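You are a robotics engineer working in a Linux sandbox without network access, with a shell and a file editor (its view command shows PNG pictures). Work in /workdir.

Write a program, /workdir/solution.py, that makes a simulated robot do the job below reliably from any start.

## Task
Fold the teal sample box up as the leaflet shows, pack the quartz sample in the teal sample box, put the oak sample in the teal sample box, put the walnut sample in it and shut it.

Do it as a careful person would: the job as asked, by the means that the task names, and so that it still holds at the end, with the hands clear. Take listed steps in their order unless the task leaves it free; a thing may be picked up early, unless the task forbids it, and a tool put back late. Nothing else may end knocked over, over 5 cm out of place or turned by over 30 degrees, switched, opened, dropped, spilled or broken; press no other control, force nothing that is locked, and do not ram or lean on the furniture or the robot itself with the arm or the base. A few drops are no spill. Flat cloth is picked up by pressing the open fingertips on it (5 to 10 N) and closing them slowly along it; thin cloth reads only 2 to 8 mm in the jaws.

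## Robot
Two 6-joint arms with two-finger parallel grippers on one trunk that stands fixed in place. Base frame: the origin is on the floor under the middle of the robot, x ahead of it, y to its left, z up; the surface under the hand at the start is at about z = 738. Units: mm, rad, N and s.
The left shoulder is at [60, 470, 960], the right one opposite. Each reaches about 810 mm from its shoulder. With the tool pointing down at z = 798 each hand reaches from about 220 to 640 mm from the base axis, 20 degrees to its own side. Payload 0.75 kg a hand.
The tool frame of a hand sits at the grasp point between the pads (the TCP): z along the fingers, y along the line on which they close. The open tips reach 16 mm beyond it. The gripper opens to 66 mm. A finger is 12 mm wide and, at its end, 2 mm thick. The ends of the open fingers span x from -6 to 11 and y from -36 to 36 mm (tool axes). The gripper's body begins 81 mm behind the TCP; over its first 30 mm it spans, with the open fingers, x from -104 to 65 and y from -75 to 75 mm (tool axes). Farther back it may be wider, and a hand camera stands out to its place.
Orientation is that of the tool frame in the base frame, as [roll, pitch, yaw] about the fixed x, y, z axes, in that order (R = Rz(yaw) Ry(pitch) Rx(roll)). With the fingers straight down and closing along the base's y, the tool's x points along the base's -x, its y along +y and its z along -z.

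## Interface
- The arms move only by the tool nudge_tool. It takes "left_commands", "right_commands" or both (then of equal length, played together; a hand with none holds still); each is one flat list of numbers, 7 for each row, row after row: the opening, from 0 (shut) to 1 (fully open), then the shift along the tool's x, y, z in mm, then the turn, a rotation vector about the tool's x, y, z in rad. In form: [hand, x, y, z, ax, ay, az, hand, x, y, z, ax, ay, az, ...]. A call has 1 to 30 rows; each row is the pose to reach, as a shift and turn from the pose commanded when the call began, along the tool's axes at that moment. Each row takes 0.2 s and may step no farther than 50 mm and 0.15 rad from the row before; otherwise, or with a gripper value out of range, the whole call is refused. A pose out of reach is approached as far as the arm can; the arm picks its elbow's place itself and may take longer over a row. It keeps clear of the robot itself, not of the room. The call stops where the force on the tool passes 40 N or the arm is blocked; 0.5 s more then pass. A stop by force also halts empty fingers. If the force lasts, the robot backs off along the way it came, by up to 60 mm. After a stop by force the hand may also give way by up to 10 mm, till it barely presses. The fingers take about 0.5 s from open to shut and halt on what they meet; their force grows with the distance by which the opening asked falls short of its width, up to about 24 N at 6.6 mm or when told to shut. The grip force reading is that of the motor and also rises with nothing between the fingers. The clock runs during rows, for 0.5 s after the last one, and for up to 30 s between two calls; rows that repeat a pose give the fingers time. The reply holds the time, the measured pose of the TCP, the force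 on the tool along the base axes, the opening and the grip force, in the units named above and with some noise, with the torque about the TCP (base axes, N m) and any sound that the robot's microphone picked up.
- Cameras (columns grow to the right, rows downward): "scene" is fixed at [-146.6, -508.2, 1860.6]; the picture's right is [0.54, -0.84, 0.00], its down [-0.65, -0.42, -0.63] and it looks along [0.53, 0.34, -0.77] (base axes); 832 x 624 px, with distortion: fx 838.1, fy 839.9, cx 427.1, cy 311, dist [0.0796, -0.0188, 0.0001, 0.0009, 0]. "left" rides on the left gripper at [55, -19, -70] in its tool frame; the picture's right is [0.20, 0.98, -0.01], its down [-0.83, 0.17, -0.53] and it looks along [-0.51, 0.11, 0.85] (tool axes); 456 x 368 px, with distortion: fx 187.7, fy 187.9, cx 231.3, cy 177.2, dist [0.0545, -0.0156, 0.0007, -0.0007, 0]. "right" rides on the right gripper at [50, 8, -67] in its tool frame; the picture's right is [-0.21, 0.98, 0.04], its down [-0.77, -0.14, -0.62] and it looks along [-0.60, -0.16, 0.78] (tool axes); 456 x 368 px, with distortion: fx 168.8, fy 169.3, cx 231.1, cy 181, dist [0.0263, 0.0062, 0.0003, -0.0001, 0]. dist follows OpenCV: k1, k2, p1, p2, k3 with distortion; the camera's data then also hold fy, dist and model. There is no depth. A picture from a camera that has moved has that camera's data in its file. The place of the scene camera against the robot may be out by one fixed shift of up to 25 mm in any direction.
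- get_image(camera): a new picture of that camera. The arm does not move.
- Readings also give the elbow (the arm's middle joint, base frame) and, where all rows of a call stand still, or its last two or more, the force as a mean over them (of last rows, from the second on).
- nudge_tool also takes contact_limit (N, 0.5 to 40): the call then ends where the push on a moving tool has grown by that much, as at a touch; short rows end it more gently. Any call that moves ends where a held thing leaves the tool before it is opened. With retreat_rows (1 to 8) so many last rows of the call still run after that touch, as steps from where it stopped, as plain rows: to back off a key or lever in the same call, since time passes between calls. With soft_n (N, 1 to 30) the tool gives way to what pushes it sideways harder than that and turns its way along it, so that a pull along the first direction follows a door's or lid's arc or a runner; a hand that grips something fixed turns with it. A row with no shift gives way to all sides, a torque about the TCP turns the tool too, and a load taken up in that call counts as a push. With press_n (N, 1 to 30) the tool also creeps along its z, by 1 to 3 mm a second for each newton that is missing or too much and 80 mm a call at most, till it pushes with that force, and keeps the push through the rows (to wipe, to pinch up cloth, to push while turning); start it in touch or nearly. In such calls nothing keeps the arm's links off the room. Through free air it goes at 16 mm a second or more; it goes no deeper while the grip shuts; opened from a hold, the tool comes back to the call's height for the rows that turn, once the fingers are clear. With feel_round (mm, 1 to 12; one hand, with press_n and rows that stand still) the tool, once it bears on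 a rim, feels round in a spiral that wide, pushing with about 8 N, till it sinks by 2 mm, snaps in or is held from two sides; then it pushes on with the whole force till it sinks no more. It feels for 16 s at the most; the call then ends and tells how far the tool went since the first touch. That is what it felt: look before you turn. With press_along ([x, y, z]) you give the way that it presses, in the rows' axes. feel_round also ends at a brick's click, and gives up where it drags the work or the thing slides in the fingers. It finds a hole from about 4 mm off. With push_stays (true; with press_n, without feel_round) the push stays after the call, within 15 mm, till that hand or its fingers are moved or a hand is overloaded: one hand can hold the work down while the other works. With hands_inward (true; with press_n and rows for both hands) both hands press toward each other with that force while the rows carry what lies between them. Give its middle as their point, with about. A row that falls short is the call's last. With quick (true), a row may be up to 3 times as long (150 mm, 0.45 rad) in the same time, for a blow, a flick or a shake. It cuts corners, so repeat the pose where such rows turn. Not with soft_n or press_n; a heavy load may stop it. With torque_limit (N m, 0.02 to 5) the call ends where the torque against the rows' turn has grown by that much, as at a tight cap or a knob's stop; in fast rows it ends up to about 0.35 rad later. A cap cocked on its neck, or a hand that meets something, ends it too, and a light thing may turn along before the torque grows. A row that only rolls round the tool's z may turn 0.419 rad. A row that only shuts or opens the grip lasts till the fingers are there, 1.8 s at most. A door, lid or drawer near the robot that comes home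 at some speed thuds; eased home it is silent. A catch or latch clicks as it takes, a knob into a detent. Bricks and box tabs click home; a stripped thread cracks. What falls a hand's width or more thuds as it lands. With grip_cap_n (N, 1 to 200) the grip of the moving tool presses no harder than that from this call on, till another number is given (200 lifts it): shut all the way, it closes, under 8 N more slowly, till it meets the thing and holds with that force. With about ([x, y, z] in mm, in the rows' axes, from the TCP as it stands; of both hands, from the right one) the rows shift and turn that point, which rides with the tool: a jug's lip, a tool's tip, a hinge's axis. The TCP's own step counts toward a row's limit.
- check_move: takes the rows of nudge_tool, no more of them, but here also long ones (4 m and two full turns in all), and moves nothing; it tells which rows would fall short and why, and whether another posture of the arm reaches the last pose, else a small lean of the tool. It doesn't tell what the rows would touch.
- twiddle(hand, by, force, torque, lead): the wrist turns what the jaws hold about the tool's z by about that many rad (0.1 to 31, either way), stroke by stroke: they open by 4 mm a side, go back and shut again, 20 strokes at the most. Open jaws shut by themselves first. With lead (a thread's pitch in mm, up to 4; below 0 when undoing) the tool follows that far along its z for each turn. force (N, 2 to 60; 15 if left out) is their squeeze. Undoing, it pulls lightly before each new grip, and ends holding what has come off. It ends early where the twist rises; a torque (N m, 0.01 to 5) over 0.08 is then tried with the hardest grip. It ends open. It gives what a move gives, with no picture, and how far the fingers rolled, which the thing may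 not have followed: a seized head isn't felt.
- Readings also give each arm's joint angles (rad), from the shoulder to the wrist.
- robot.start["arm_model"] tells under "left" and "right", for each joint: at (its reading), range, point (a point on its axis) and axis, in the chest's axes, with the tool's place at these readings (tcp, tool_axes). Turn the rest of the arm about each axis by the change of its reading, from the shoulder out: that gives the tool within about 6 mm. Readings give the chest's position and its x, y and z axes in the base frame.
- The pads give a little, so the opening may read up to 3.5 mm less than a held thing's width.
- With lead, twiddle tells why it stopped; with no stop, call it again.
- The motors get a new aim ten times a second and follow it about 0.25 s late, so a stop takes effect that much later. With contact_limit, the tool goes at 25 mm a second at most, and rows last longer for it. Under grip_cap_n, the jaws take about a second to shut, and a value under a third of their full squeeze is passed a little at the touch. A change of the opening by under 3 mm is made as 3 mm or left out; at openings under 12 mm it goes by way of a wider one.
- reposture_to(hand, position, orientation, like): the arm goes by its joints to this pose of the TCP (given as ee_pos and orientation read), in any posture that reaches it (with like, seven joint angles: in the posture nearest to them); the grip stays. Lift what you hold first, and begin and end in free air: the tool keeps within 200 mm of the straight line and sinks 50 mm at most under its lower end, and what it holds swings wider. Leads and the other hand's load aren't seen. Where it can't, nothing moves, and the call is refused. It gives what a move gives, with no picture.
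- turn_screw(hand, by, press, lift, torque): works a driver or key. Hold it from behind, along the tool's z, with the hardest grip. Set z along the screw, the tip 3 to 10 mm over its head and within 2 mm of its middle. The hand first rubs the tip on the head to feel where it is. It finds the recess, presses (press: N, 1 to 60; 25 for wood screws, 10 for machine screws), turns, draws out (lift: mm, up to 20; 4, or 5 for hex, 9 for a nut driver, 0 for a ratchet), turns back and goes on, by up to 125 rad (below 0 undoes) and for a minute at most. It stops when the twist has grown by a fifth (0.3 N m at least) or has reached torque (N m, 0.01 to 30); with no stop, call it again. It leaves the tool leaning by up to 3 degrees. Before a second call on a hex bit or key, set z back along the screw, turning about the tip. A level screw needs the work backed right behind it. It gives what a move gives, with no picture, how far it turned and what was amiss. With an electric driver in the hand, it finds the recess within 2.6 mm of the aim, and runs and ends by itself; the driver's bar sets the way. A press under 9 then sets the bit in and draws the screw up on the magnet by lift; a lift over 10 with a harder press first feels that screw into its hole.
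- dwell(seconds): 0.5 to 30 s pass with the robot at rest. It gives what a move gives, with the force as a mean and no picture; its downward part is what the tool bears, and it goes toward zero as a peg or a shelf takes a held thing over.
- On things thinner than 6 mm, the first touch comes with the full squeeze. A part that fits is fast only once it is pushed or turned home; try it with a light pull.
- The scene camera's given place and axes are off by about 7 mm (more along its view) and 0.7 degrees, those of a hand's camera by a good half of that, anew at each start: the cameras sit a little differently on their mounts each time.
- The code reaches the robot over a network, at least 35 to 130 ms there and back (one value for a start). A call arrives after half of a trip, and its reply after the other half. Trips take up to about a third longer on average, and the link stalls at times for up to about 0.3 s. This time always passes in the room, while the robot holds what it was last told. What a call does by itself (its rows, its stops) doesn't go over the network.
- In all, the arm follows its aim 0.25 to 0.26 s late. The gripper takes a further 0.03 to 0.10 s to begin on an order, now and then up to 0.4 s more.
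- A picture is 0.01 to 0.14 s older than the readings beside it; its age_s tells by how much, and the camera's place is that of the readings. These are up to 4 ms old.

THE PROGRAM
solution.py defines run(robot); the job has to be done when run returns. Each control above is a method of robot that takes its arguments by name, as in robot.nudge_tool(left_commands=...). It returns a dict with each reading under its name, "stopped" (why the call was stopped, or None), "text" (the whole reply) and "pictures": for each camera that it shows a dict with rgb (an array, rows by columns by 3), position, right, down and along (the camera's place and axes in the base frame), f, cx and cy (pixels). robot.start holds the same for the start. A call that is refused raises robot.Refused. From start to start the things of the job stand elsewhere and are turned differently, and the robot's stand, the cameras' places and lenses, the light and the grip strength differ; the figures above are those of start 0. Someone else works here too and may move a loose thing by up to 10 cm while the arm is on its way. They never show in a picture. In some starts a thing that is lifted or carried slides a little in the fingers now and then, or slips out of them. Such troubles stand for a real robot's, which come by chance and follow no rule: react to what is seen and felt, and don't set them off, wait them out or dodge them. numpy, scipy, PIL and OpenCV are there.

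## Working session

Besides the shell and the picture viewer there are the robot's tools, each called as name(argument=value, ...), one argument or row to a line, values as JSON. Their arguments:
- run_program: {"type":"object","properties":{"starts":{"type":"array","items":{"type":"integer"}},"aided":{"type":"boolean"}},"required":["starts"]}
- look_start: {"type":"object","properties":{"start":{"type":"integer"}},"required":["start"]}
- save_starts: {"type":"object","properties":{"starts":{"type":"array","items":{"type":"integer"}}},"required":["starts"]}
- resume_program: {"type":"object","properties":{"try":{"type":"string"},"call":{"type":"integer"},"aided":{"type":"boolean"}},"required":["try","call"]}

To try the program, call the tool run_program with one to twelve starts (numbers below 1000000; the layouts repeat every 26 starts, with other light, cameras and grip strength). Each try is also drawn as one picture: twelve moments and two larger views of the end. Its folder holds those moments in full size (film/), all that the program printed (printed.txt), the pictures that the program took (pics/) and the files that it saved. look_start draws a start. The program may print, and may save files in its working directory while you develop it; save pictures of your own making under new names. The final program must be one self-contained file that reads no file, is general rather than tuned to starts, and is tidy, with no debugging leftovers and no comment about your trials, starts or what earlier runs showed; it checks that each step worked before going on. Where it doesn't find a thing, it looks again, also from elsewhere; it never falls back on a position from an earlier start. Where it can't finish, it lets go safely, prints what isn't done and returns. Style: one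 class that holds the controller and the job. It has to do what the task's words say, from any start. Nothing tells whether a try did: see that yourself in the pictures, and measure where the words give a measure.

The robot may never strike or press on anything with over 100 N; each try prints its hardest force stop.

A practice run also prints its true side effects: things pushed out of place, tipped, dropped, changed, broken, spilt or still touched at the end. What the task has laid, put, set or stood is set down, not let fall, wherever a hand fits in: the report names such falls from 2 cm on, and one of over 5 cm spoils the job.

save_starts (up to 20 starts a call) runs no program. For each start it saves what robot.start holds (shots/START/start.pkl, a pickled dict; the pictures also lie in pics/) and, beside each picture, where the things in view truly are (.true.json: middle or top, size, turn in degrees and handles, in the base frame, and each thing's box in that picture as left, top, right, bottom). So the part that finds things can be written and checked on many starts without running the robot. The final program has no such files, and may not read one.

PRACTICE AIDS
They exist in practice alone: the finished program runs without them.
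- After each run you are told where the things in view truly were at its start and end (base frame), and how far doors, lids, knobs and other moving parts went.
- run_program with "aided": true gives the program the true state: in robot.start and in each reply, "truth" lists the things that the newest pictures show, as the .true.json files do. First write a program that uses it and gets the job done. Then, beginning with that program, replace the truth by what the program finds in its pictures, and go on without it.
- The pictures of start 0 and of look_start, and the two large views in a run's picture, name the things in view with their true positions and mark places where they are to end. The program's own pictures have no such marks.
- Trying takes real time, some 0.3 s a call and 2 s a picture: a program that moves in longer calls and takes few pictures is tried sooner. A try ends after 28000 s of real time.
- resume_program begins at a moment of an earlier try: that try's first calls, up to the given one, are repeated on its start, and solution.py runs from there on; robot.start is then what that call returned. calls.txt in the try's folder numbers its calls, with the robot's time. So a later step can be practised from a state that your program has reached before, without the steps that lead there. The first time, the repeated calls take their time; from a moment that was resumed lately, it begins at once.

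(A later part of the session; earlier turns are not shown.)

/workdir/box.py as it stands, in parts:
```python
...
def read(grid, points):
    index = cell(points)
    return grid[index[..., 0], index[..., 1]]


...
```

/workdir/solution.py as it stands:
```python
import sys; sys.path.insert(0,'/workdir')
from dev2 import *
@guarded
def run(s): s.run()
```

```bash
cd /workdir && sed -n 860,1300p box.py
```

```text
    def evidence(self, view, scale):
        """A view without distortion as a map: 1 teal, -1 not teal, 0 hidden by the dark robot or a sample."""
        rgb = blur(view['rgb'], .5)
        tint, bright = tealness(rgb), rgb.max(2)
        teal = tint > .15
        around = (tint < .06) & (grow(teal, 25) > 0)
        if min(teal.sum(), around.sum()) < 200:
            return None
        lit = bright > .62 * np.percentile(bright[around], 70)
        high, low = np.median(tint[teal]), np.median(tint[around & lit])
        votes = np.float32(np.clip(1.4 * (2 * tint - high - low) / (high - low), -1, 1))
        votes[(votes < 0) & (grow(lit & (votes < 0), 3) == 0)] = 0
        K, distortion = lens(view)
        scaled, size = K * [[scale], [scale], [1]], tuple(int(n * scale) for n in votes.shape[::-1])
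        maps = cv2.initUndistortRectifyMap(K, distortion, None, scaled, size, cv2.CV_32F)
        votes = cv2.remap(blur(votes, .4 / scale) if scale < 1 else votes, *maps, cv2.INTER_LINEAR)
        to_camera, hidden = inv(self.eye(view)), np.zeros(votes.shape, np.uint8)
        for T in filter(self.in_tray, self.samples.values()):
            block = apply(to_camera @ T, np.vstack([1.1 * SAMPLE_CORNERS, 1.1 * SAMPLE_CORNERS - 20 * UP]))
            cv2.fillConvexPoly(hidden, cv2.convexHull(self.subpixels(scaled, block)), 1, shift=4)
        return np.where(hidden, votes.clip(0), votes), scaled, to_camera

    def draw(self, poses, K, shape):
        """Where teal shows, for panel poses in a camera's frame. Cut edges are not teal."""
        mesh, R, p, owner = self.mesh, poses[:, :3, :3], poses[:, :3, 3], self.mesh['owner']
        image = np.zeros(shape, np.uint8)
        for pixels in self.subpixels(K, mesh['hull'] @ R.transpose(0, 2, 1) + p[:, None]):
            cv2.fillConvexPoly(image, cv2.convexHull(pixels), 1, shift=4)
        quads = mesh['quad'] @ R[owner].transpose(0, 2, 1) + p[owner, None]
        centres = quads.mean(1)
        shown = (centres * np.einsum('kij,kj->ki', R[owner], mesh['out'])).sum(1) < -.25 * norm(centres, axis=1)
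        eye, rays = -(p[:, None] @ R), centres[shown] @ R
        u = -eye[..., 2] / (rays[..., 2] + 1e-9)
        hits = (eye + u[..., None] * rays)[..., :2]
        hidden = ((hits @ mesh['normal'].transpose(0, 2, 1) <= mesh['limit'][:, None]).all(2) & (u > 0) & (u < 1)
                  & (np.arange(len(poses))[:, None] != owner[shown]))
        return cv2.fillPoly(image, list(self.subpixels(K, quads[shown][~hidden.any(0)])), 0, shift=4)

    def match(self, evidence, box, fold):
        poses, total = box @ panel_poses(fold), 0
        for votes, K, to_camera in evidence:
            drawn = self.draw(to_camera @ poses, K, votes.shape)
            total += cv2.mean(votes, drawn)[0] * cv2.countNonZero(drawn)
        return total

    def unexplained(self, evidence):
        """The share of the box's image in which the model and the pictures disagree."""
        poses, wrong, right = self.box @ panel_poses(self.fold), 1, 1
        for votes, K, to_camera in evidence:
            drawn = self.draw(to_camera @ poses, K, votes.shape)
            wrong += morph(grow(drawn, 15) * (votes * (2. * drawn - 1) < -.5), cv2.MORPH_ERODE, 3).sum()
            right += (drawn * (votes > .5)).sum()
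        return wrong / right

    def scan(self, evidence, *hinges):
        """Set these hinges to the angles that match best."""
        spans = [np.arange(-48 if name in EARS else 0, 121 if len(hinges) == 1 else 97, 6.) for name in hinges]
        folds = ({**self.fold, **dict(zip(hinges, angles))} for angles in itertools.product(*spans))
        self.fold = max(folds, key=lambda fold: self.match(evidence, self.box, fold))

    def refine(self, evidence, hinges, steps):
        """Climb to the best match by the box's place and turn and by these hinges."""
        ways, pivot = list(np.eye(3 + len(hinges))), 60 * LEFT
        if hinges in (FRONT, BACK):
            ways.append(ways[3] - 1.3 * ways[4])
        best = self.match(evidence, self.box, self.fold)
        for step, way in itertools.product(steps, ways):
            for change in (step * way, -step * way):
                before = best
                for _ in range(8):
                    R = rot_z(change[2] / 170)
                    box = self.box @ pose(R, pivot - R @ pivot + change[:3] * LEVEL)
                    fold = {**self.fold, **{name: max(self.fold[name] + a, -60 if name in EARS else 0)
                                            for name, a in zip(hinges, change[3:])}}
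                    score = self.match(evidence, box, fold)
                    if score <= best:
                        break
                    best, self.box, self.fold = score, box, fold
                if best > before:
                    break

    def measure(self, views, hinges):
        """Fit the box's pose and these hinges to the views; tells the share that stays unexplained."""
        self.see_samples([view for view in views if view['camera'] != 'left'])
        coarse, fine = (list(filter(None, (self.evidence(view, scale) for view in views))) for scale in (.5, 1.5))
        hinges += tuple(name for name in EARS if PANELS[name][0] in hinges)
        groups = [hinges] if hinges in (FRONT, BACK) else [[name] for name in hinges]
        for evidence, steps in ((coarse, (16, 8, 8, 4, 4, 2)), (fine, (3, 2, 1, 1, .5))):
            for group in groups:
                self.scan(evidence if len(group) == 1 else coarse, *group)
            self.refine(evidence, hinges, steps)
        return self.unexplained(coarse)

    def inspect(self, *hinges):
        """Look at the box from four stands, and measure where it is and how these hinges stand."""
        self.jaw = dict.fromkeys(HANDS, OPEN)
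        high = 130 * (self.fold['flap'] > 30)
        back = 90 * (self.fold['near back ear'] > 60 and 'near back ear' not in hinges)
        for tolerance in (.03, .06, .15):
            self.swing(left=within_reach('left', self.at([-20, 175 + back, 170 + high], tilted(-90, 35, 165))),
                       right=within_reach('right', self.at([-20, -115, 170], tilted(90, 35, 15))))
            views = self.look(*HANDS)
            self.swing(left=within_reach('left', self.at([-150, 230, 200 + high], tilted(0, 10, 90))),
                       right=within_reach('right', self.at([-150, -170, 200], tilted(0, 10, 90))))
            self.resync()
            if self.measure(views + self.look(*CAMERAS), hinges) < tolerance:
                return
        raise RuntimeError('the box does not look as it should')

    # ------------------------------------------------------------------ the samples and the table

    def spot_samples(self, view, height, area=((170, 800), (-850, 330))):
        """The labelled blocks whose tops show at this height, each as (doubt, name, pose of its top)."""
        step, origin, eye = 1.5, np.array(area)[:, 0], self.eye(view)[:3, 3]
        image = np.log(np.float32(self.from_above(view, view['rgb'], area, step, height)) + 6)
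        white = morph(image[..., 2] + .3 * image[..., 0], cv2.MORPH_CLOSE, 5)
        strips = cv2.morphologyEx(white, cv2.MORPH_TOPHAT, disc(17))
        strips = blur(morph(strips, cv2.MORPH_ERODE, 4), 6)
        word = [[[k * u, v, 0] for u in np.linspace(*span, 7) for v in (-1.5, 1.5)]
                for span in ((11.5, 15.5), (0, 9)) for k in (1, -1)]
        rings = np.array([LABEL + border(18, 5), LABEL + border(23, 9.5), border(38.3, 22.3), border(41.7, 25.7),
                          border(31, 4) + 11 * LEFT, LABEL + word])
        u, v, _ = rings[[1, 2, 4]].reshape(-1, 3).T
        smooth = np.c_[u ** 0, u, v, u * u]
        shading = smooth @ np.linalg.pinv(smooth)

        def placed(x):
            return pose(rot_z(x[2] / 40), [*x[:2], height])

        def colours(x):
            pixels = np.float32((apply(placed(x), rings)[..., :2] - origin) / step).reshape(len(rings), -1, 2)
            return cv2.remap(image, pixels[..., 1], pixels[..., 0], cv2.INTER_LINEAR).reshape(rings.shape)

        def worth(x):
            label, around, inner, outer, top, _ = colours(x).mean(2)
            return (np.sqrt(np.maximum(label - around, 0)[:, 2]).sum() + .7 * np.sqrt(norm(inner - outer, axis=1)).sum()
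                    - abs(inner - top.mean(0)).mean(1).sum())

        peaks = np.argwhere((strips == grow(strips, 21)) & (strips > .05))
        for peak in sorted(peaks, key=lambda p: -white[tuple(p)] - 2 * strips[tuple(p)])[:25]:
            x = max((np.r_[origin + step * peak + (rot_z(a) @ (along * AHEAD - LABEL))[:2], 40 * a]
                     for a in np.arange(0, 6.28, .175) for along in (-5, 0, 5)), key=worth)
            for size in (3, 3, 2, 2, 1, 1, 1, .5, .5):
                x = max([x, *(x + size * np.eye(3)), *(x - size * np.eye(3))], key=worth)
            T, (label, around, inner, outer, top, letters) = placed(x), colours(x)
            tint = np.exp(np.median([around, top], (0, 1, 2)) - np.percentile(label, 80, axis=(0, 1)))
            looks = np.array([tint.mean(), tint[0] - tint[2], letters[:2].mean() - letters[2:].mean()])
            unlike, name = min((norm((looks - LOOKS[name]) / [.15, .05, .13]), name) for name in LOOKS)
            contrast = (label - around).mean(1)[:, 2].min()
            face = np.reshape([around, inner, top], (-1, 3))
            uneven = np.percentile(abs(face - shading @ face), 85)
            edge = np.sort(norm((inner - outer).mean(1), axis=1))[1]
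            clear = contrast > .3 and uneven < .18 and outer.max(2).min() > 1.9
            expected = name in self.samples and strides(T, self.samples[name], 30 if self.carrying else 12, .25) < 1
            if edge > .07 and unlike < 2.6 and (clear or expected and contrast > .1 and uneven < .4):
                far = norm(eye - T[:3, 3]) / view['f']
                yield far + (view['camera'] != 'right') + 8 * uneven + .3 * unlike, name, T

    def in_tray(self, T):
        return self.fold['front wall'] > 80 and abs((inv(self.box) @ T)[:2, 3]).max() < 85

    def see_samples(self, views):
        """Note where the views show samples; gives their names."""
        least = {}
        for view in views:
            for doubt, name, T in self.spot_samples(view, self.box[2, 3] + SAMPLE_TOP):
                if doubt < least.get(name, np.inf):
                    sight = (self.eye(view) - T)[:3, 3]
                    least[name], self.samples[name] = doubt, shifted(3 * self.in_tray(T) * sight / sight[2]) @ T
        return set(least)

    def find_sample(self, name):
        """Look for a sample from above: where it last was, and then all over the table and the box."""
        self.jaw['right'] = OPEN
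        last = np.clip(self.samples[name][:2, 3] if name in self.samples else [400, -330], [290, -650], [620, -30])
        over_box = np.clip(self.box[:2, 3] - [0, 40], [300, -400], [470, -40])
        for x, y, closing in ((*last, 90), (320, -280, 70), (470, -330, 110), (*over_box, 120), (330, -560, 30),
                              (500, -520, 90), (*last, 170), (400, -400, 200)):
            above = self.reaching('right', np.array([x, y, self.box[2, 3]]), closing) @ shifted(-230 * UP)
            self.swing(right=within_reach('right', above))
            views = self.look('right', 'scene')
            seen = self.see_samples(views)
            self.map_table(views)
            if name in seen:
                return
        raise RuntimeError(f'the {name} sample is not to be seen')

    def map_table(self, views):
        """Mark the cells that look like the table round the box and the samples."""
        things = np.any([self.swept([self.box]),
                         *(hull_cells(apply(T, SAMPLE_CORNERS)) for T in self.samples.values())], 0)
        self.covered = self.covered | things
        for view in views:
            image = self.from_above(view, blur(view['rgb'], 1), AREA, CELL, self.box[2, 3] - 1.5)
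            image = cv2.medianBlur(image, 3).clip(0)
            light = image.sum(2) + 1
            hue, around = image / light[..., None], (grow(things, 17) > things) & (tealness(image) < 0) & (light > 20)
            if around.sum() < 200:
                continue
            around &= light > .7 * np.percentile(light[around], 80)
            ratio, tinge = light / np.median(light[around]), norm(hue - np.median(hue[around], 0), axis=2)
            alike = (tinge < .022) & (abs(np.log(ratio)) < .4) & (morph(ratio, cv2.MORPH_GRADIENT, 3) < .2)
            parts = cv2.connectedComponents(morph(np.uint8(alike), cv2.MORPH_OPEN, 3), connectivity=4)[1]
            self.bare = self.bare | np.isin(parts, parts[around]) & (parts > 0)
            self.strange = self.strange + ((tinge > .022) & (ratio > .8) & (tealness(image) < .1)) - alike

    def table(self):
        """The cells of the table, and those of them on which something strange stands."""
        whole = hull_cells(GRID[self.bare if self.bare.any() else self.covered]) & ~self.void
        taken = np.uint8((self.strange > 0) & whole & (grow(self.covered, 5) == 0))
        for kind, size in ((cv2.MORPH_OPEN, 3), (cv2.MORPH_CLOSE, 17), (cv2.MORPH_OPEN, 11)):
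            taken = cv2.morphologyEx(taken, kind, disc(size))
        return whole, taken > 0

    def swept(self, boxes):
        """The cells that the box passes over between these poses."""
        return np.any([hull_cells(np.vstack([apply(box @ T, hull) for box in boxes]))
                       for T, hull in zip(panel_poses(self.fold), self.mesh['hull'])], 0)

    def place_for(self, name):
        """The pose for folding a panel: as near to its home as the table and what stands on it allow."""
        x, y = LID_HOME if 'lid' in (name, PANELS[name][0]) else TRAY_HOME
        borne = FOOTING['base'] + FOOTING.get(name, []) * (name not in FLAT_FOLDS or int(self.fold[name] < 20))
        whole, taken = self.table()
        moves = np.array(list(itertools.product(range(0, 141, 5), range(-40, 61, 5), range(-45, 121, 15))))
        poses = np.array([pose(rot_z(a / 280), [x + u, v, self.box[2, 3]]) @ shifted(y * LEFT) for u, v, a in moves])

        def short(cells, spots, margin):
            points = np.array(spots) @ poses[:, :2, :2].transpose(0, 2, 1) + poses[:, None, :2, 3]
            return (margin - read(depth(cells), points).min(1)).clip(0)

        lacking = short(whole, borne, 10) + (read(DISTANCE['right'], poses[:, :2, 3]) - 660).clip(0)
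        best = np.argmin(norm(moves, axis=1) + 6 * lacking + 2 * short(~taken, ELBOW_ROOM, 25))
        if lacking[best] > 25:
            raise RuntimeError('the table has no place for the box that both hands reach')
        return poses[best]

    def zone(self, target):
        """The cells that the box needs on its way to a pose, and those that the folds to come will need."""
        cells = self.swept([blend(self.box, target, u) for u in np.linspace(0, 1, 5)])
        cells |= hull_cells(apply(self.place_for('lid'), border(108, 103).reshape(-1, 3)))
        if self.fold['front wall'] < 20:
            place = self.place_for('front wall')
            cells |= hull_cells(apply(place, border(95, 208).reshape(-1, 3)))
            cells |= hull_cells(apply(place, border(20, 242).reshape(-1, 3)))
        return cells

    def room(self, name, zone):
        """For each cell, how much room a sample would have to spare there."""
        others = [norm(GRID - T[:2, 3], axis=2) - 100 for other, T in self.samples.items() if other != name]
        whole, taken = self.table()
        sure = whole & (morph(np.uint8(self.bare | self.covered), cv2.MORPH_CLOSE, 11) > 0)
        return np.min([depth(~zone) - 55, depth(~taken) - 80, depth(sure) - 35, GRID[..., 0] - 285, *others], 0)

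    def can_follow(self, hand, *poses):
        """Whether a hand can pass through these poses without leaving their orientation."""
        other = self.balls(OTHER[hand], self.want[OTHER[hand]])
        try:
            q = self.best_posture(hand, poses[0], other)
        except RuntimeError:
            return False
        for (A, B), u in itertools.product(zip(poses, poses[1:]), (.25, .5, .75, 1)):
            q, miss, twist = self.solve(hand, blend(A, B, u), q, other, 1)
            if miss > 1 or twist > .07:
                return False
        return True

    @staticmethod
    def grasps(T, most):
        """Hand poses that close across a sample's width and tilt by no more than 'most', the straightest first."""
        found = []
        tilts = [tilt for tilt in (0, 10, -10, 20, -20, 30, -30, 39, -39, 47, -47) if abs(tilt) <= most]
        for tilt, flip in itertools.product(tilts, (0, 180)):
            R = T[:3, :3] @ tilted(flip, tilt, flip + 90)
            point = T[:3, 3] - (15 - 4 * abs(R[2, 0])) * UP + 5 * R[:, 2] * LEVEL
            found.append((abs(tilt) + 4 * R[0, 0], pose(R, point)))
        return [grasp for _, grasp in sorted(found, key=lambda option: option[0])]

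    @staticmethod
    def set_downs(grasp, spot, lengthwise):
        """Hand poses, leaning toward the shoulder if at all, that lay a grasped sample along a line at a spot."""
        a = np.arctan2(lengthwise[1], lengthwise[0]) - np.arctan2(grasp[1, 0], grasp[0, 0])
        turns = [rot_z(turn) @ grasp[:3, :3] for turn in sorted((a, a + np.pi), key=np.cos, reverse=True)]
        return [pose(R, [*spot, grasp[2, 3]]) for R in turns if R[:2, 2] @ (spot - SHOULDER['right'][:2]) > -1]

    def holds_sample(self):
        return 41 < self.width('right') < 52

    def slid(self, name, grip):
        """How far a held sample has slid from the pose 'grip' that it had in the fingers."""
        T = self.samples[name] = self.tip('right') @ grip
        area = [(middle - 90, middle + 90) for middle in T[:2, 3]]
        found = [(seen - T)[:3, 3] for _, kind, seen in self.spot_samples(self.look('right')[0], T[2, 3], area)
                 if kind == name]
        return T[:3, 0] * (T[:3, 0] @ min(found, key=norm, default=0 * UP))

    def check_on(self, name, grasp):
        """Look at a sample from behind a pose that grasps it, or else from elsewhere."""
        self.move('right', grasp @ shifted([12, 0, -100]), speed=120)
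        if name not in self.see_samples(self.look('right')):
            self.find_sample(name)

    def carry(self, name, routes, tilt):
        """Pick a sample up and set it down by one of the routes for its grasp; False if no grasp suits."""
        self.jaw['right'] = OPEN
        for _ in range(4):
            T = self.samples[name]
            grasps = (grasp for grasp in self.grasps(T, tilt) if self.can_follow('right', lift(grasp, 90), grasp))
            plan = next(([grasp, *route] for grasp in grasps for route in routes(grasp)
                         if self.can_follow('right', lift(grasp, 90), grasp, *route, lift(route[-1], 90))), None)
            if plan is None:
                return False
            self.swing(right=lift(plan[0], 90))
            self.check_on(name, plan[0])
            if abs(apply(inv(T) @ self.samples[name], SAMPLE_CORNERS) - SAMPLE_CORNERS).max() < 10:
                break
        else:
            raise RuntimeError(f'the {name} sample does not stay where it was seen')
        grasp, *route, end = self.samples[name] @ inv(T) @ plan[0], *plan[1:]
        self.swing(right=lift(plan[0], 90))
        self.move('right', lift(grasp, 30), later=True)
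        for height in (7, 0):
            self.move('right', lift(grasp, height), hold=1)
            if self.lag('right')[2] < -4:
                raise RuntimeError('a finger came down on something')
        self.grip('right', 0, 2)
        if not self.holds_sample():
            raise RuntimeError(f'no hold on the {name} sample')
        self.carrying, grip = True, inv(self.tip('right')) @ self.samples[name]
        try:
            self.move('right', route[0])
            self.move('right', *route[1:], speed=90)
            end, self.samples[name] = shifted(-self.slid(name, grip)) @ end, end @ grip
            self.move('right', lift(end, (route[-1] - end)[2, 3]), lift(end, -2), speed=30, hold=1)
        except RuntimeError:
            self.grip('right', 0, 2)
            if self.holds_sample():
                here = self.goal('right')
                self.move('right', lift(here, (grasp - here)[2, 3] + 75), lift(grasp, 75), grasp)
            raise
        self.carrying = False
        self.grip('right', 57, 2)
        self.move('right', lift(end, 25), lift(end, 70), speed=90)
        self.jaw['right'] = OPEN
        self.check_on(name, end)
        return True

    def pushes(self, name):
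        """The ways to push a sample nearer to the right shoulder, each as (cost, hand, first pose, last pose)."""
        T, room = self.samples[name], self.room(name, self.swept([self.box]))
        for hand, azimuth, length in itertools.product(HANDS, range(0, 360, 10), (40, 70, 100, 130)):
            way, (x, y, _) = turned(AHEAD, LEFT, azimuth), T[:3, 3] - SHOULDER[hand]
            behind = (SAMPLE_CORNERS @ T[:3, :3].T @ way).max() + 12
            track, ends = (T[:3, 3] + np.outer(stations, way)
                           for stations in (np.linspace(0, length, 5)[1:], (-behind, length - 30)))
            far = read(DISTANCE[hand], ends).max()
            spare = min(*read(room, track) + [22, 15, 8, 0], read(room, ends[0]) + 55, 0)
            gain = read(DISTANCE['right'], T[:3, 3]) - max(read(DISTANCE['right'], track[-1]), 540)
            if far < 748:
                yield (.2 * length + .3 * far - gain - 5 * spare, hand,
                       *(self.reaching(hand, end - 9 * UP, np.degrees(np.arctan2(y, x)) + 90) for end in ends))

    def fetch(self, name):
        """Push a sample that the right jaws cannot grasp toward them, with a hand that gets behind it."""
        self.jaw = dict.fromkeys(HANDS, 0.)
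        self.swing(**{hand: aside(hand) for hand in HANDS})
        for _, hand, start, end in sorted(self.pushes(name), key=lambda option: option[0])[:60]:
            if self.can_follow(hand, lift(start, 60), start, end):
                back = blend(end, start, .08)
                self.swing(**{hand: lift(start, 60)})
                self.move(hand, start, end, lift(back, 4), lift(back, 130))
                self.swing(**{hand: aside(hand)})
                return self.find_sample(name)
        raise RuntimeError(f'no hand gets behind the {name} sample')

    def park(self, name, zone):
        """Set a sample down on a free spot of the table, outside the zone and within reach."""
        far = DISTANCE['right']
        room = np.min([self.room(name, zone), 650 - far, far - 260], 0)
        spot = best_cell(room.clip(None, 20) - .3 * (far - 540).clip(0)
                         - .04 * norm(GRID - self.samples[name][:2, 3], axis=2) + 2 * room.clip(None, 0))
        if read(room, spot) < -8:
            raise RuntimeError('there is no room on the table')

        def routes(grasp):
            height = 64 if self.in_tray(grasp) else 30
            for end in self.set_downs(grasp, spot, spot - SHOULDER['right'][:2]):
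                yield [lift(grasp, height), lift(end, height), end]

        if not self.carry(name, routes, 47):
            self.fetch(name)

    def make_room(self, target):
        """Move the samples out of the way that the box takes to a pose, and within the right hand's reach."""
        for _ in range(14):
            zone = self.zone(target)
            loose = [(read(DISTANCE['right'], T[:3, 3]), read(depth(~zone), T[:3, 3]), name)
                     for name, T in self.samples.items() if not self.in_tray(T)]
            name = next((name for far, clear, name in sorted(loose) if clear < 46 or far > 715), None)
            if name is None:
                return
            if not self.attempt(self.park, name, zone):
                self.find_sample(name)
        raise RuntimeError('a sample stays in the way')

    def packed(self, name):
        """Whether a sample lies in the tray and leaves room for the wings and the flap."""
        x, y, _ = apply(inv(self.box) @ self.samples[name], SAMPLE_CORNERS).T
        return abs(x).max() < 80 and -82 < y.min() and y.max() < 93

    def free_slot(self, name):
        """The place and turn in the tray, nearest to a sample's own, that the other samples leave free."""
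        own = SLOTS[name]
        others = [inv(T) @ self.box for other, T in self.samples.items() if other != name and self.in_tray(T)]
        needed = np.vstack([SAMPLE_CORNERS, *border(40, 24), *border(8, 34)])

        def cost(slot):
            points = apply(pose(rot_z(np.radians(slot[2])), [*slot[:2], 0]), needed)
            gap = min([(abs(apply(T, points)[:, :2]) - [40, 24]).max(1).min() for T in others] + [4])
            return norm(np.subtract(slot, own)) - 100 * gap

        return min([own, *itertools.product(np.linspace(-38, 38, 9), np.linspace(-38, 38, 9), (0, 90))], key=cost)

    def put_in(self, name):
        x, y, turn = self.free_slot(name)
        slot = self.box @ pose(rot_z(np.radians(turn)), [x, y, 0])

        def routes(grasp):
            here, inside = inv(self.box) @ grasp, self.in_tray(grasp)
            floor, edge = here[2, 3] + 3 * (not inside), np.clip(here[:2, 3], -155, 155)
            over_wall = [] if inside else [(*edge, 30), (*edge, 64), (*np.clip(edge, -25, 25), 64)]
            points = apply(self.box, np.add([*over_wall, (.7 * x, .7 * y, 30), (x, y, 0)], floor * UP))
            for end in self.set_downs(grasp, slot[:2, 3], slot[:2, 0]):
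                yield [lift(grasp, 30), *(pose(end[:3, :3], point) for point in points)]

        if not self.carry(name, routes, 20):
            self.park(name, self.zone(self.box))

    def pack(self, name):
        for _ in range(8):
            self.inspect()
```

```bash
cd /workdir && sed -n 1300,1760p box.py
```

```text
            self.inspect()
            self.find_sample(name)
            if self.packed(name) or self.attempt(self.put_in, name) and self.packed(name):
                return
        raise RuntimeError(f'the {name} sample does not go into the box')

    # ------------------------------------------------------------------ sliding the box

    def slide(self, ways):
        """Press fingertips on the card and slide it; each hand's way gives its point for a share from 0 to 1."""
        def on(hand, u, z=0):
            return lift(self.reaching(hand, ways[hand](u), 90 + 20 * SIDE[hand]), z)

        def go(stations, **options):
            self.path(**options, **{hand: [on(hand, *station) for station in stations] for hand in ways})

        self.jaw = dict.fromkeys(HANDS, 0.)
        self.swing(**{hand: on(hand, 0, 70) if hand in ways else aside(hand) for hand in HANDS})
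        go([(0, 12)], speed=120, later=True)
        go([(0, 0)], speed=30)
        for hand, way in ways.items():
            # A fingertip that goes away from its shoulder digs in, and one that comes toward it lets up.
            outward = unit((way(0) - SHOULDER[hand]) * LEVEL) @ (way(1) - way(0)) / (norm(way(1) - way(0)) + 10)
            self.force[hand] = (5 * outward - 13) * UP
        go([(0, 0)], hold=2)
        for hand in ways:
            excess = self.last[hand + '_ft_force'][2] + self.force[hand][2]
            self.force[hand] = self.force[hand] + np.clip(excess - 6, 0, 7) * UP
        ends = {hand: (on(hand, 1) + self.tip(hand) - self.goal(hand))[:3, 3] for hand in ways}
        for k in range(7):
            short = {hand: (ends[hand] - self.tip(hand)[:3, 3]) * LEVEL for hand in ways}
            if k and max(map(norm, short.values())) < 4:
                break
            for hand in ways:
                self.force[hand] = self.force[hand] + 3 * short[hand] / (norm(short[hand]) + 6)
            go([(u, 0) for u in ((1, 1) if k else (.25, .5, .75, 1))], speed=70)
        self.force.update(dict.fromkeys(ways, 0 * UP))
        go([(1, 0)], hold=2)
        go([(1, 130)], speed=150)

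    def drag(self, target):
        """Slide the box to a pose, with both hands where both reach it."""
        def far(hand, point, pick=max):
            return pick(norm((apply(box, point) - SHOULDER[hand])[:2]) for box in (self.box, target))

        def way(spot):
            return lambda u: apply(blend(self.box, target, u), spot)

        spots, front = {}, -125 if self.fold['front wall'] < 20 else -55
        for hand, x, y in (('left', -25, 60), ('left', -25, 175), ('left', -25, 250),
                           ('right', -70, front), ('right', -25, front)):
            spot = np.array([np.clip(330 - apply(self.box, y * LEFT)[0], x, 70), y, 1.5])
            cramped = apply(self.box, spot)[0] < PLATFORM_FRONT + 80 or hand in spots and far(hand, spot, min) < 345
            if far(hand, spot) < 690 and not cramped:
                spots[hand] = spot
        if len(spots) < 2:
            spot = np.array([np.clip(300 - apply(self.box, 65 * LEFT)[0], 0, 70), 65, 1.5])
            spots = {min(HANDS, key=lambda hand: far(hand, spot)): spot}
        self.slide({hand: way(spot) for hand, spot in spots.items()})

    def stands_at(self, target, slack):
        off = inv(target) @ self.box
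        return abs(off[0, 3]) < slack and abs(off[1, 3]) < 1.7 * slack and abs(off[1, 0]) < slack / 150

    def place_blank(self):
        """Find the things, calibrate, and slide the flat blank to where both hands can work on it."""
        for _ in range(3):
            views = self.find_blank()
            self.calibrate(views, (40, 30, 25, 20, 15, 12, 10, 8, 6, 4, 3, 2, 2))
            if self.survey(views, ((90, 35, 40, 260), (90, 15, 90, 190), (130, 25, 170, 260))):
                break
        for name in SLOTS:
            if name not in self.samples:
                self.find_sample(name)
        for slack in (9, 9, 9, 9, 10, 12, 14, 16, 18, 20):
            target = self.place_for('near side')
            self.make_room(target)
            if not self.stands_at(target, slack):
                self.attempt(self.drag, target)
            views = self.find_blank()
            self.see_samples(views)
            if self.stands_at(target, slack) and self.survey(views, (
                    (130, 25, 170, 260), (20, 30, 140, 240), (90, 15, 90, 190),
                    (90, 35, 40, 260), (30, 10, -10, 240), (0, 0, 90, 300))):
                return
        raise RuntimeError('the flat box cannot be brought into place')

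    def bring(self, name):
        target = self.place_for(name)
        for slack in (12, 12, 12, 12, 15, 18, 22, 26):
            self.make_room(target)
            if self.stands_at(target, slack):
                return
            self.attempt(self.drag, target)
            self.inspect()
        raise RuntimeError('the box does not slide')

    # ------------------------------------------------------------------ folding

    def lift_edge(self, hand, crease, out, length, R, push):
        """Raise a flat panel by pushing a fingertip's corner against its cut edge; tells whether the corner held."""
        def at(a, r, z):
            return self.one_finger(crease + (length + r) * turned(out, UP, a) + z * UP, R, out)

        self.move(hand, at(0, 9, 14), speed=120, later=True)
        self.move(hand, at(0, 8, 1), at(0, 8, -3), speed=25, later=True)
        self.exert(hand, -7 * UP, 2)
        z = -4 - self.lag(hand)[2]
        self.force[hand] = 0 * UP
        if z < -6.5:  # the finger is beyond the table's edge
            beyond = (GRID - apply(self.box, crease + length * out)[:2]) @ (self.box[:2, :3] @ out)
            self.void = self.void | (beyond > -15)
            self.move(hand, at(0, 12, -3), at(0, 12, 14))
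            return False
        self.move(hand, at(0, 8, z), at(0, 8, z + 4), at(0, 5, z), at(0, -1, z), speed=25)
        for share in (.6, 1):
            self.push(hand, -share * push * out)
            self.work(hand, at(0, -1, z), hold=2)
        r, z = -1 - self.lag(hand) @ out, z - self.lag(hand)[2]
        holding = -push * out + 3 * unit((self.goal(hand)[:3, 3] - SHOULDER[hand]) * LEVEL) @ self.box[:3, :3]
        self.push(hand, holding + 1.5 * UP)
        self.work(hand, at(0, r, z + 1), speed=max(z + 4, abs(r + 1), 1) / 2.2, gentle=True, rate=.13, later=True)
        self.push(hand, holding + 180 / length * UP)
        for a, speed in ((6, .2), (16, .3), (32, .4)):
            self.work(hand, at(a, r, z), speed=length * speed, rate=.1, later=a < 32)
        held = self.lag(hand) @ out < 10 + length / 15
        self.push(hand, 0 * UP)
        self.work(hand, *[at(32, r, z + 6 * (not held)) for r in (3, 12, 25)], rate=7)
        return held

    def fold_flat(self, name, most, effort):
        """Get a finger under a panel that lies on the table and fold it over to the angle 'most'."""
        hand, along, first, last, spot, push = FLAT_FOLDS[name]
        _, crease, out, outline = PANELS[name]
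        if name == 'front wall':
            chord = on_front(self.fold[name], self.fold['wall top'], 50) - crease
        else:
            chord = ((outline @ out[:2]).max() - crease @ out) * turned(out, UP, self.fold[name])
        other, edge = OTHER[hand], abs(np.cross(out, UP))
        crease, low = crease + along * edge, -edge * np.sign(edge @ first)
        length, angle = norm(chord), np.degrees(np.arctan2(chord[2], chord @ out))

        def way(a):
            return turned(out, UP, a)

        def fingers(a):
            return facing(unit(first) + min(a / 80, 1) * (unit(last) - unit(first)), low)

        def at(a, extra=0):
            """The finger's inner face against the panel's edge, with its tip a little past that."""
            R = fingers(a)
            shank = unit(unit(edge * (R[:, 2] @ edge) - R[:, 2]) + .07 * out)
            rim = crease + length * way(a) - 1.5 * way(a + 90)
            past = shank * min(12, (rim[2] + 1) / shank[2]) if shank @ way(a + 90) > 0 else 12 * way(a)
            return self.one_finger(rim + extra * out - past, R, out)

        self.finger_y[hand] = FINGER_CORNERS[0, 1] * np.sign(fingers(0)[:, 1] @ out)
        self.jaw, pin = {hand: OPEN, other: 0.}, self.pinning(other, *spot)
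        self.swing(**{other: lift(pin, 80), hand: lift(at(angle, 8), 70)})
        self.pin(other, pin, 22)
        corner = facing(edge * np.clip(edge @ first / -first[2], -.55, .55) - .11 * out - UP, low - .15 * out)
        gapes = chord[2] > (7 if effort == 1 else 13)
        under = gapes or self.lift_edge(hand, crease, out, length, corner, effort * push)
        if under:
            angle = max(angle, 9)
            self.move(hand, lift(at(angle, 10), 12), speed=120)
            self.move(hand, at(angle, 10), at(angle, -2), speed=30)
            self.push(hand, -5 * out)
            self.work(hand, at(angle, -2), hold=1)
            stages = np.linspace(angle, most, int((most - angle) / 35) + 2)
            for a, b in zip(stages, stages[1:]):
                inward = 4 if b < 70 else 2.5 if b < 145 and 'wing' in name else 0
                self.push(hand, CREASE_MOMENT / length * way(b + 80) - inward * out)
                self.work(hand, *[at(x, -2 * (b < 70)) for x in np.linspace(a, b, 5)[1:]])
            if most > 140:
                self.bear(hand, way(most + 90), 16)
            self.push(hand, 0 * UP)
            self.work(hand, *map(at, np.linspace(most, .4 * most, 7)[1:]))
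        self.rise(70, hand)
        self.finger_y[hand] = 0.
        self.unpin(other)
        return under

    def start_fold(self, name):
        """Start a fold by pinning the panel flat and tipping the rest of the box up by the opposite side."""
        _, crease, out, _ = PANELS[name]
        pin = self.at(crease + 6 * out + [0, 50 if 'side' in name else 225, 4], facing([0, -.45, -1], -LEFT))

        def at(a):
            wall = turned(UP, out, a / 2)
            point = 91.5 * out + 183 * turned(-out, UP, a) + 28 * wall - 30 * LEFT
            return self.at(point, facing(.4 * LEFT - wall, LEFT))

        self.jaw = {'left': 0., 'right': 50.}
        self.swing(left=lift(pin, 90), right=lift(at(0), 70))
        self.pin('left', pin, 20)
        self.move('right', at(0), speed=100)
        self.grip('right', 0)
        for force, angles in ((3, (10, 20, 30, 40)), (0, (30, 20, 10, 0))):
            self.force['right'] = force * UP
            self.move('right', *map(at, angles))
        self.grip('right', 50)
        self.rise(70, 'right')
        self.unpin('left')

    def fold_ear(self, name, most):
        """Hold a standing side with one hand and sweep its ear inward with the other."""
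        side, crease, out, _ = PANELS[name]
        _, wall, outward, _ = PANELS[side]
        hand = 'left' if out[1] > 0 else 'right'
        other = OTHER[hand]

        def at(a):
            point = wall + crease + 28 * UP + 40 * turned(out, -outward, a) - 12 * turned(out, -outward, a + 90)
            T = self.reaching(hand, apply(self.box, point), 90)
            return lift(T, 4.5 * abs(T[2, 0]))

        hold = self.at(wall - 25 * out + 28 * UP, facing((.6 if 'far' in name else .3) * out - UP, SIDE[other] * LEFT))
        self.jaw, start = {hand: 0., other: 50.}, self.fold[name] - 20
        self.swing(**{other: lift(hold, 60), hand: lift(at(start), 60)})
        self.path(speed=100, **{other: hold, hand: at(start)})
        self.grip(other, 0)
        self.exert(other, -8 * UP, 2)
        self.move(hand, *map(at, np.linspace(start, most, 12)[1:]), hold=3)
        self.move(hand, *map(at, np.linspace(most, 70, 6)[1:]))
        self.exert(other, 0 * UP, 2)
        self.grip(other, 50)
        self.rise(70, *HANDS)

    def crease(self, name, most, aim, least):
        """Fold a panel over to 'most' and farther, until it springs back to about 'aim', or at last to 'least'."""
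        folds, started = 0, False
        for effort in (1, 1, .9, 1.1, .8, 1, .7, 1.15, .9, 1.1, 1, .8):
            if self.fold[name] > (aim - 4 if folds < 3 else least):
                return
            self.bring(name)
            started = name in ('far side', 'far wing', 'near wing') and self.fold[name] < 4 and not started
            if started:
                self.attempt(self.start_fold, name)
                self.inspect(name)
                continue
            folded = self.attempt(self.fold_ear, name, most) if name in EARS else \
                self.attempt(self.fold_flat, name, most, effort)
            self.inspect(*(FRONT if name in FRONT else [name]))
            if name in FRONT and self.fold['wall top'] > 8:
                # The pictures tell the sum of the two bends better than each, and the wall top has not been folded yet.
                self.fold.update({name: self.fold[name] + self.fold['wall top'] - 8, 'wall top': 8})
            if folded and self.fold[name] > .7 * aim:
                folds, most = folds + 1, min(most + 1.3 * (aim - self.fold[name]), 185)
        if self.fold[name] < least:
            raise RuntimeError(f'the {name} does not stay folded')

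    def roll_front(self):
        """Stand the front wall up and roll the inner wall over the ears and down."""
        def at(point, lean, width=40):
            return self.astride(point + 35 * AHEAD, lean, -width)

        def way(a):
            return turned(-LEFT, UP, a)

        roll, pin = self.fold['wall top'], self.pinning('left', 15, 50)
        top = np.array([0, -95.5, 51])
        rising = [on_front(a, roll, 21, 3) for a in np.linspace(self.fold['front wall'] - 18, 92, 5)]
        self.jaw = {'left': 0., 'right': 40.}
        self.swing(left=lift(pin, 80), right=at(rising[0] + [0, -50, 90], 35))
        self.pin('left', pin, 20)
        self.move('right', at(rising[0] - 50 * LEFT, 35), at(rising[0], 35), speed=120)
        self.push('right', 3 * LEFT)
        self.work('right', *[at(point, 35) for point in rising[1:]])
        for a, y, z in ((120, 5, -4), (145, 3.5, -7), (147, -1, -7), (155, -2, -9), (168, -2, -10), (180, -2, -10)):
            if a > 85 + 2 * roll:
                self.push('right', [0, y, z])
                self.work('right', at(top + 28 * way(a) - 2.5 * way(a + 90), 35 - (a - 90) / 7), speed=20, rate=2)
        for a, lean, r in ((15, 22, 21), (30, 18, 22), (45, 12, 26), (60, 4, 34), (69, -6, 44)):
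            point = top + 6 * LEFT + r * way(180 + a) - 1.5 * way(270 + a)
            width = (point[1] + 98) / np.cos(np.radians(lean)) + 2 + 7 * (lean < 0)
            self.push('right', 11 * way(260 + a) * UP - 2 * (1 - a / 45) * LEFT)
            self.work('right', at(point, lean, width), speed=30, jaw={'right': width})
        # Squeeze the two walls low down, and rock them, so that the tabs scrape along the floor to their slots.
        self.push('right', 0 * UP)
        self.work('right', at([0, -88, 9], -6, 0), jaw={'right': 0}, hold=3)
        for _ in range(4):
            for lean in (8, -8):
                self.work('right', at([0, -93 + lean / 3, 9], lean, 0), speed=30)
            if self.width('right') < 14:
                break
        self.work('right', self.at([35, -93, 10], facing([-.22, 0, -1], -AHEAD)))
        self.grip('right', 13, 3)
        self.unpin('left')
        self.press_tabs()

    def press_tabs(self):
        """With the right jaws round the double wall, press on its top until the tabs click home."""
        brow = self.at([-72, -92, 54], facing([.3, -.4, -.87], AHEAD))
        self.swing(left=shifted([0, 60, 60]) @ brow)
        self.move('left', lift(brow, 15), brow)
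        for force in (10, 18, 23, 23):
            self.force['left'] = -force * UP
            self.move('left', lift(brow, -2), hold=2)
            if force > 10 and self.clicks < 2:
                self.grip('right', 0, 3)
                self.grip('right', 13, 3)
        self.unpin('left')
        self.grip('right', 40, 3)
        self.rise(100, 'right')

    def lock_front(self):
        for _ in range(5):
            self.bring('inner wall')
            self.clicks = 0
            self.attempt(self.roll_front)
            self.inspect(*FRONT)
            if self.fold['front wall'] > 80 and (self.clicks or self.fold['wall top'] > 75):
                self.fold.update(dict.fromkeys((*FRONT, 'near front ear', 'far front ear'), 90.))
                return
        raise RuntimeError('the tabs of the inner wall do not lock')

    def lift_lid(self, most):
        """Bend the back wall up by the lid's near wing, so that the fingers fit under the lid."""
        def at(wall, lid):
            return self.at(on_lid(wall, lid, 75, -18) - 85 * AHEAD, facing([0, (wall + lid) / 170, -1], LEFT))

        pin, wall, lid = self.pinning('right', -30, 0), self.fold['back wall'], self.fold['lid']
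        self.jaw = {'left': 40., 'right': 0.}
        self.swing(right=lift(pin, 90), left=lift(at(wall, lid), 70))
        self.pin('right', pin, 18)
        self.move('left', at(wall, lid), speed=100)
        self.grip('left', 0)
        self.move('left', *[at(a, lid + 3) for a in np.linspace(wall, most, 7)[1:]])
        self.move('left', *[at(most - less, lid) for less in (14, 28, 42)])
        self.grip('left', 40)
        self.rise(80, 'left')
        self.unpin('right')

    def stand_lid(self, pin):
        """Pin the tray with the right hand and push the lid from behind until the back wall stands."""
        wall, lid = self.fold['back wall'], self.fold['lid']
        start = on_lid(wall, lid, 150, 25)
        lean = -min(70, 40 + .4 * start[2])
        self.jaw = dict.fromkeys(HANDS, 0.)
        self.swing(right=lift(pin, 70), left=self.astride([0, 380, 240], lean))
        self.pin('right', pin, 14)
        self.move('left', self.astride([0, 380, start[2]], lean), self.astride(start, lean), speed=120)
        for station in ((45, 20, 150), (60, 20, 130), (75, 22, 100), (90, 22, 70)):
            if station[0] + station[1] > min(wall + lid, 100):
                self.move('left', self.astride(on_lid(*station), -70))

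    def raise_back(self):
        self.stand_lid(self.at([0, -25, 3], facing([.1, .45, -1], -AHEAD)))
        way_out = (0, 200, 90), (0, 340, 120), (0, 340, 260), (0, 200, 280)
        self.move('left', *[self.astride(point, -70) for point in way_out], speed=100)
        self.unpin('right')

    def lid_height(self):
        return on_lid(self.fold['back wall'], self.fold['lid'], 150)[2]

    def fold_back(self):
        for most in (66, 74, 80, 80, 80):
            if self.lid_height() < 42:
                self.attempt(self.lift_lid, most)
                self.inspect(*BACK)
            if self.lid_height() >= 42:
                raised = self.attempt(self.raise_back)
                self.inspect(*BACK)
                if raised and self.lid_height() > 60:
                    return
        raise RuntimeError('the back wall does not come up')

    def tuck_lid(self):
        """Bring the lid over the tray, pinch its flap in behind the front wall and press it down."""
        self.stand_lid(self.astride([0, -82, 55], 60))
        back = self.box[:3, 1]
        self.force['left'] = -2 * back - 2 * UP
        self.move('left', *[self.astride(on_lid(90, a, r), lean)
                            for a, r, lean in ((35, 62, -60), (48, 55, -45), (60, 52, -25))], speed=40)
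        self.move('left', self.astride(on_lid(90, 61, 52), -20, 60), jaw={'left': 60})
        self.move('left', self.astride(on_lid(90, 62, 52), -37, 60), speed=40)
        self.force = {'left': -2 * UP, 'right': 0 * UP}
        self.work('right', self.goal('right'), hold=2)
        self.move('right', self.astride([0, -90, 60], 60), self.astride([0, -150, 75], 55))
        self.move('right', self.astride([0, -150, 190], 10), speed=120)

        def pinch(lid, flap, above=0, **options):
            """One finger on the lid and one on the flap, for these folds."""
            top, way = on_lid(90, lid, 158), 90 + lid + flap
            span = top - on_lid(90, lid, 183, 0) - 25 * turned(LEFT, UP, way) - 2 * turned(LEFT, UP, way - 90)
            T = self.astride(top + above * UP, np.degrees(np.arctan2(span[2], span[1])), -norm(span))
            self.work('right', T, jaw={'right': norm(span)}, **options)

        flap, squeeze = min(self.fold['flap'], 70), 0
        pinch(62, flap - 25, 35)
        pinch(72, flap - 25, speed=30)
        pinch(72, flap, speed=20)
        for lid, fold in ((72, flap + 10), (72, flap / 2 + 55), (72, 98), *[(72, 104)] * 3,
                          (75, 104), (77, 104), (80, 102)):
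            squeeze = np.clip(squeeze + .12 * (fold - flap) + .13 * (self.lag('right') - self.lag('left'))[1], 0, 14)
            self.force, flap = {'left': -squeeze * back - 2 * UP, 'right': squeeze * (back - .15 * UP)}, fold
            pinch(lid, fold, speed=20, hold=1)
        self.force = {'left': -2 * UP, 'right': 0 * UP}
        self.work('right', self.astride(on_lid(90, 80, 158), 0, -55), jaw={'right': 55}, rate=3)
        self.unpin('left')
        self.move('right', self.astride(on_lid(90, 90, 158, 3.5), 0, -55), speed=15)
        self.bear('right', -UP, 15)
        self.unpin('right')

    # ------------------------------------------------------------------ the job

    def attempt(self, step, *arguments):
        """Run a step and let go if it fails; tells whether it ran through."""
        try:
            outcome = step(*arguments)
            return outcome is None or outcome
        except RuntimeError as trouble:
            print(f'{step.__name__.replace("_", " ")}: {trouble}')
            self.let_go()
            self.resync()
            return False

    def fold_box(self):
        self.crease('near side', 172, 90, 75)
        self.crease('far side', 185, 90, 75)
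        self.crease('far front ear', 170, 90, 80)
        self.crease('near front ear', 176, 90, 80)
        self.crease('front wall', 110, 42, 30)
        self.lock_front()
        self.crease('far back ear', 172, 91, 78)
        self.crease('near back ear', 178, 91, 78)
        self.crease('far wing', 162, 92, 82)
        self.crease('near wing', 162, 92, 82)
        self.crease('flap', 110, 56, 48)
        self.fold_back()

    def shut(self):
        self.inspect()
        for name in itertools.filterfalse(self.packed, SLOTS):
            self.pack(name)
            self.inspect()
        for _ in range(4):
            self.attempt(self.tuck_lid)
            self.inspect(*BACK)
            if self.fold['back wall'] > 80 and self.lid_height() < 62:
                return
        raise RuntimeError('the lid does not stay down')

    def run(self):
        steps = [('lay out the flat box', self.place_blank), ('fold the box up', self.fold_box),
                 *((f'pack the {name} sample', functools.partial(self.pack, name)) for name in SLOTS),
                 ('shut the box', self.shut)]
        for done, (_, step) in enumerate(steps):
            try:
                step()
            except RuntimeError as trouble:
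                self.let_go()
                print(f'Stopped: {trouble}. Not done: {", ".join(name for name, _ in steps[done:])}.')
                return
        print('The box is folded, packed and shut.')


def run(robot):
    BoxPacker(robot).run()
```

```bash
cd /workdir && cp box.py solution.py && python -m pyflakes solution.py 2>&1 | head; python -c "import ast;ast.parse(open('solution.py').read());print('ok')"; grep -n "truth\|open(\|imwrite\|pickle" solution.py
```

```text
python3.13: No module named pyflakes
ok
```

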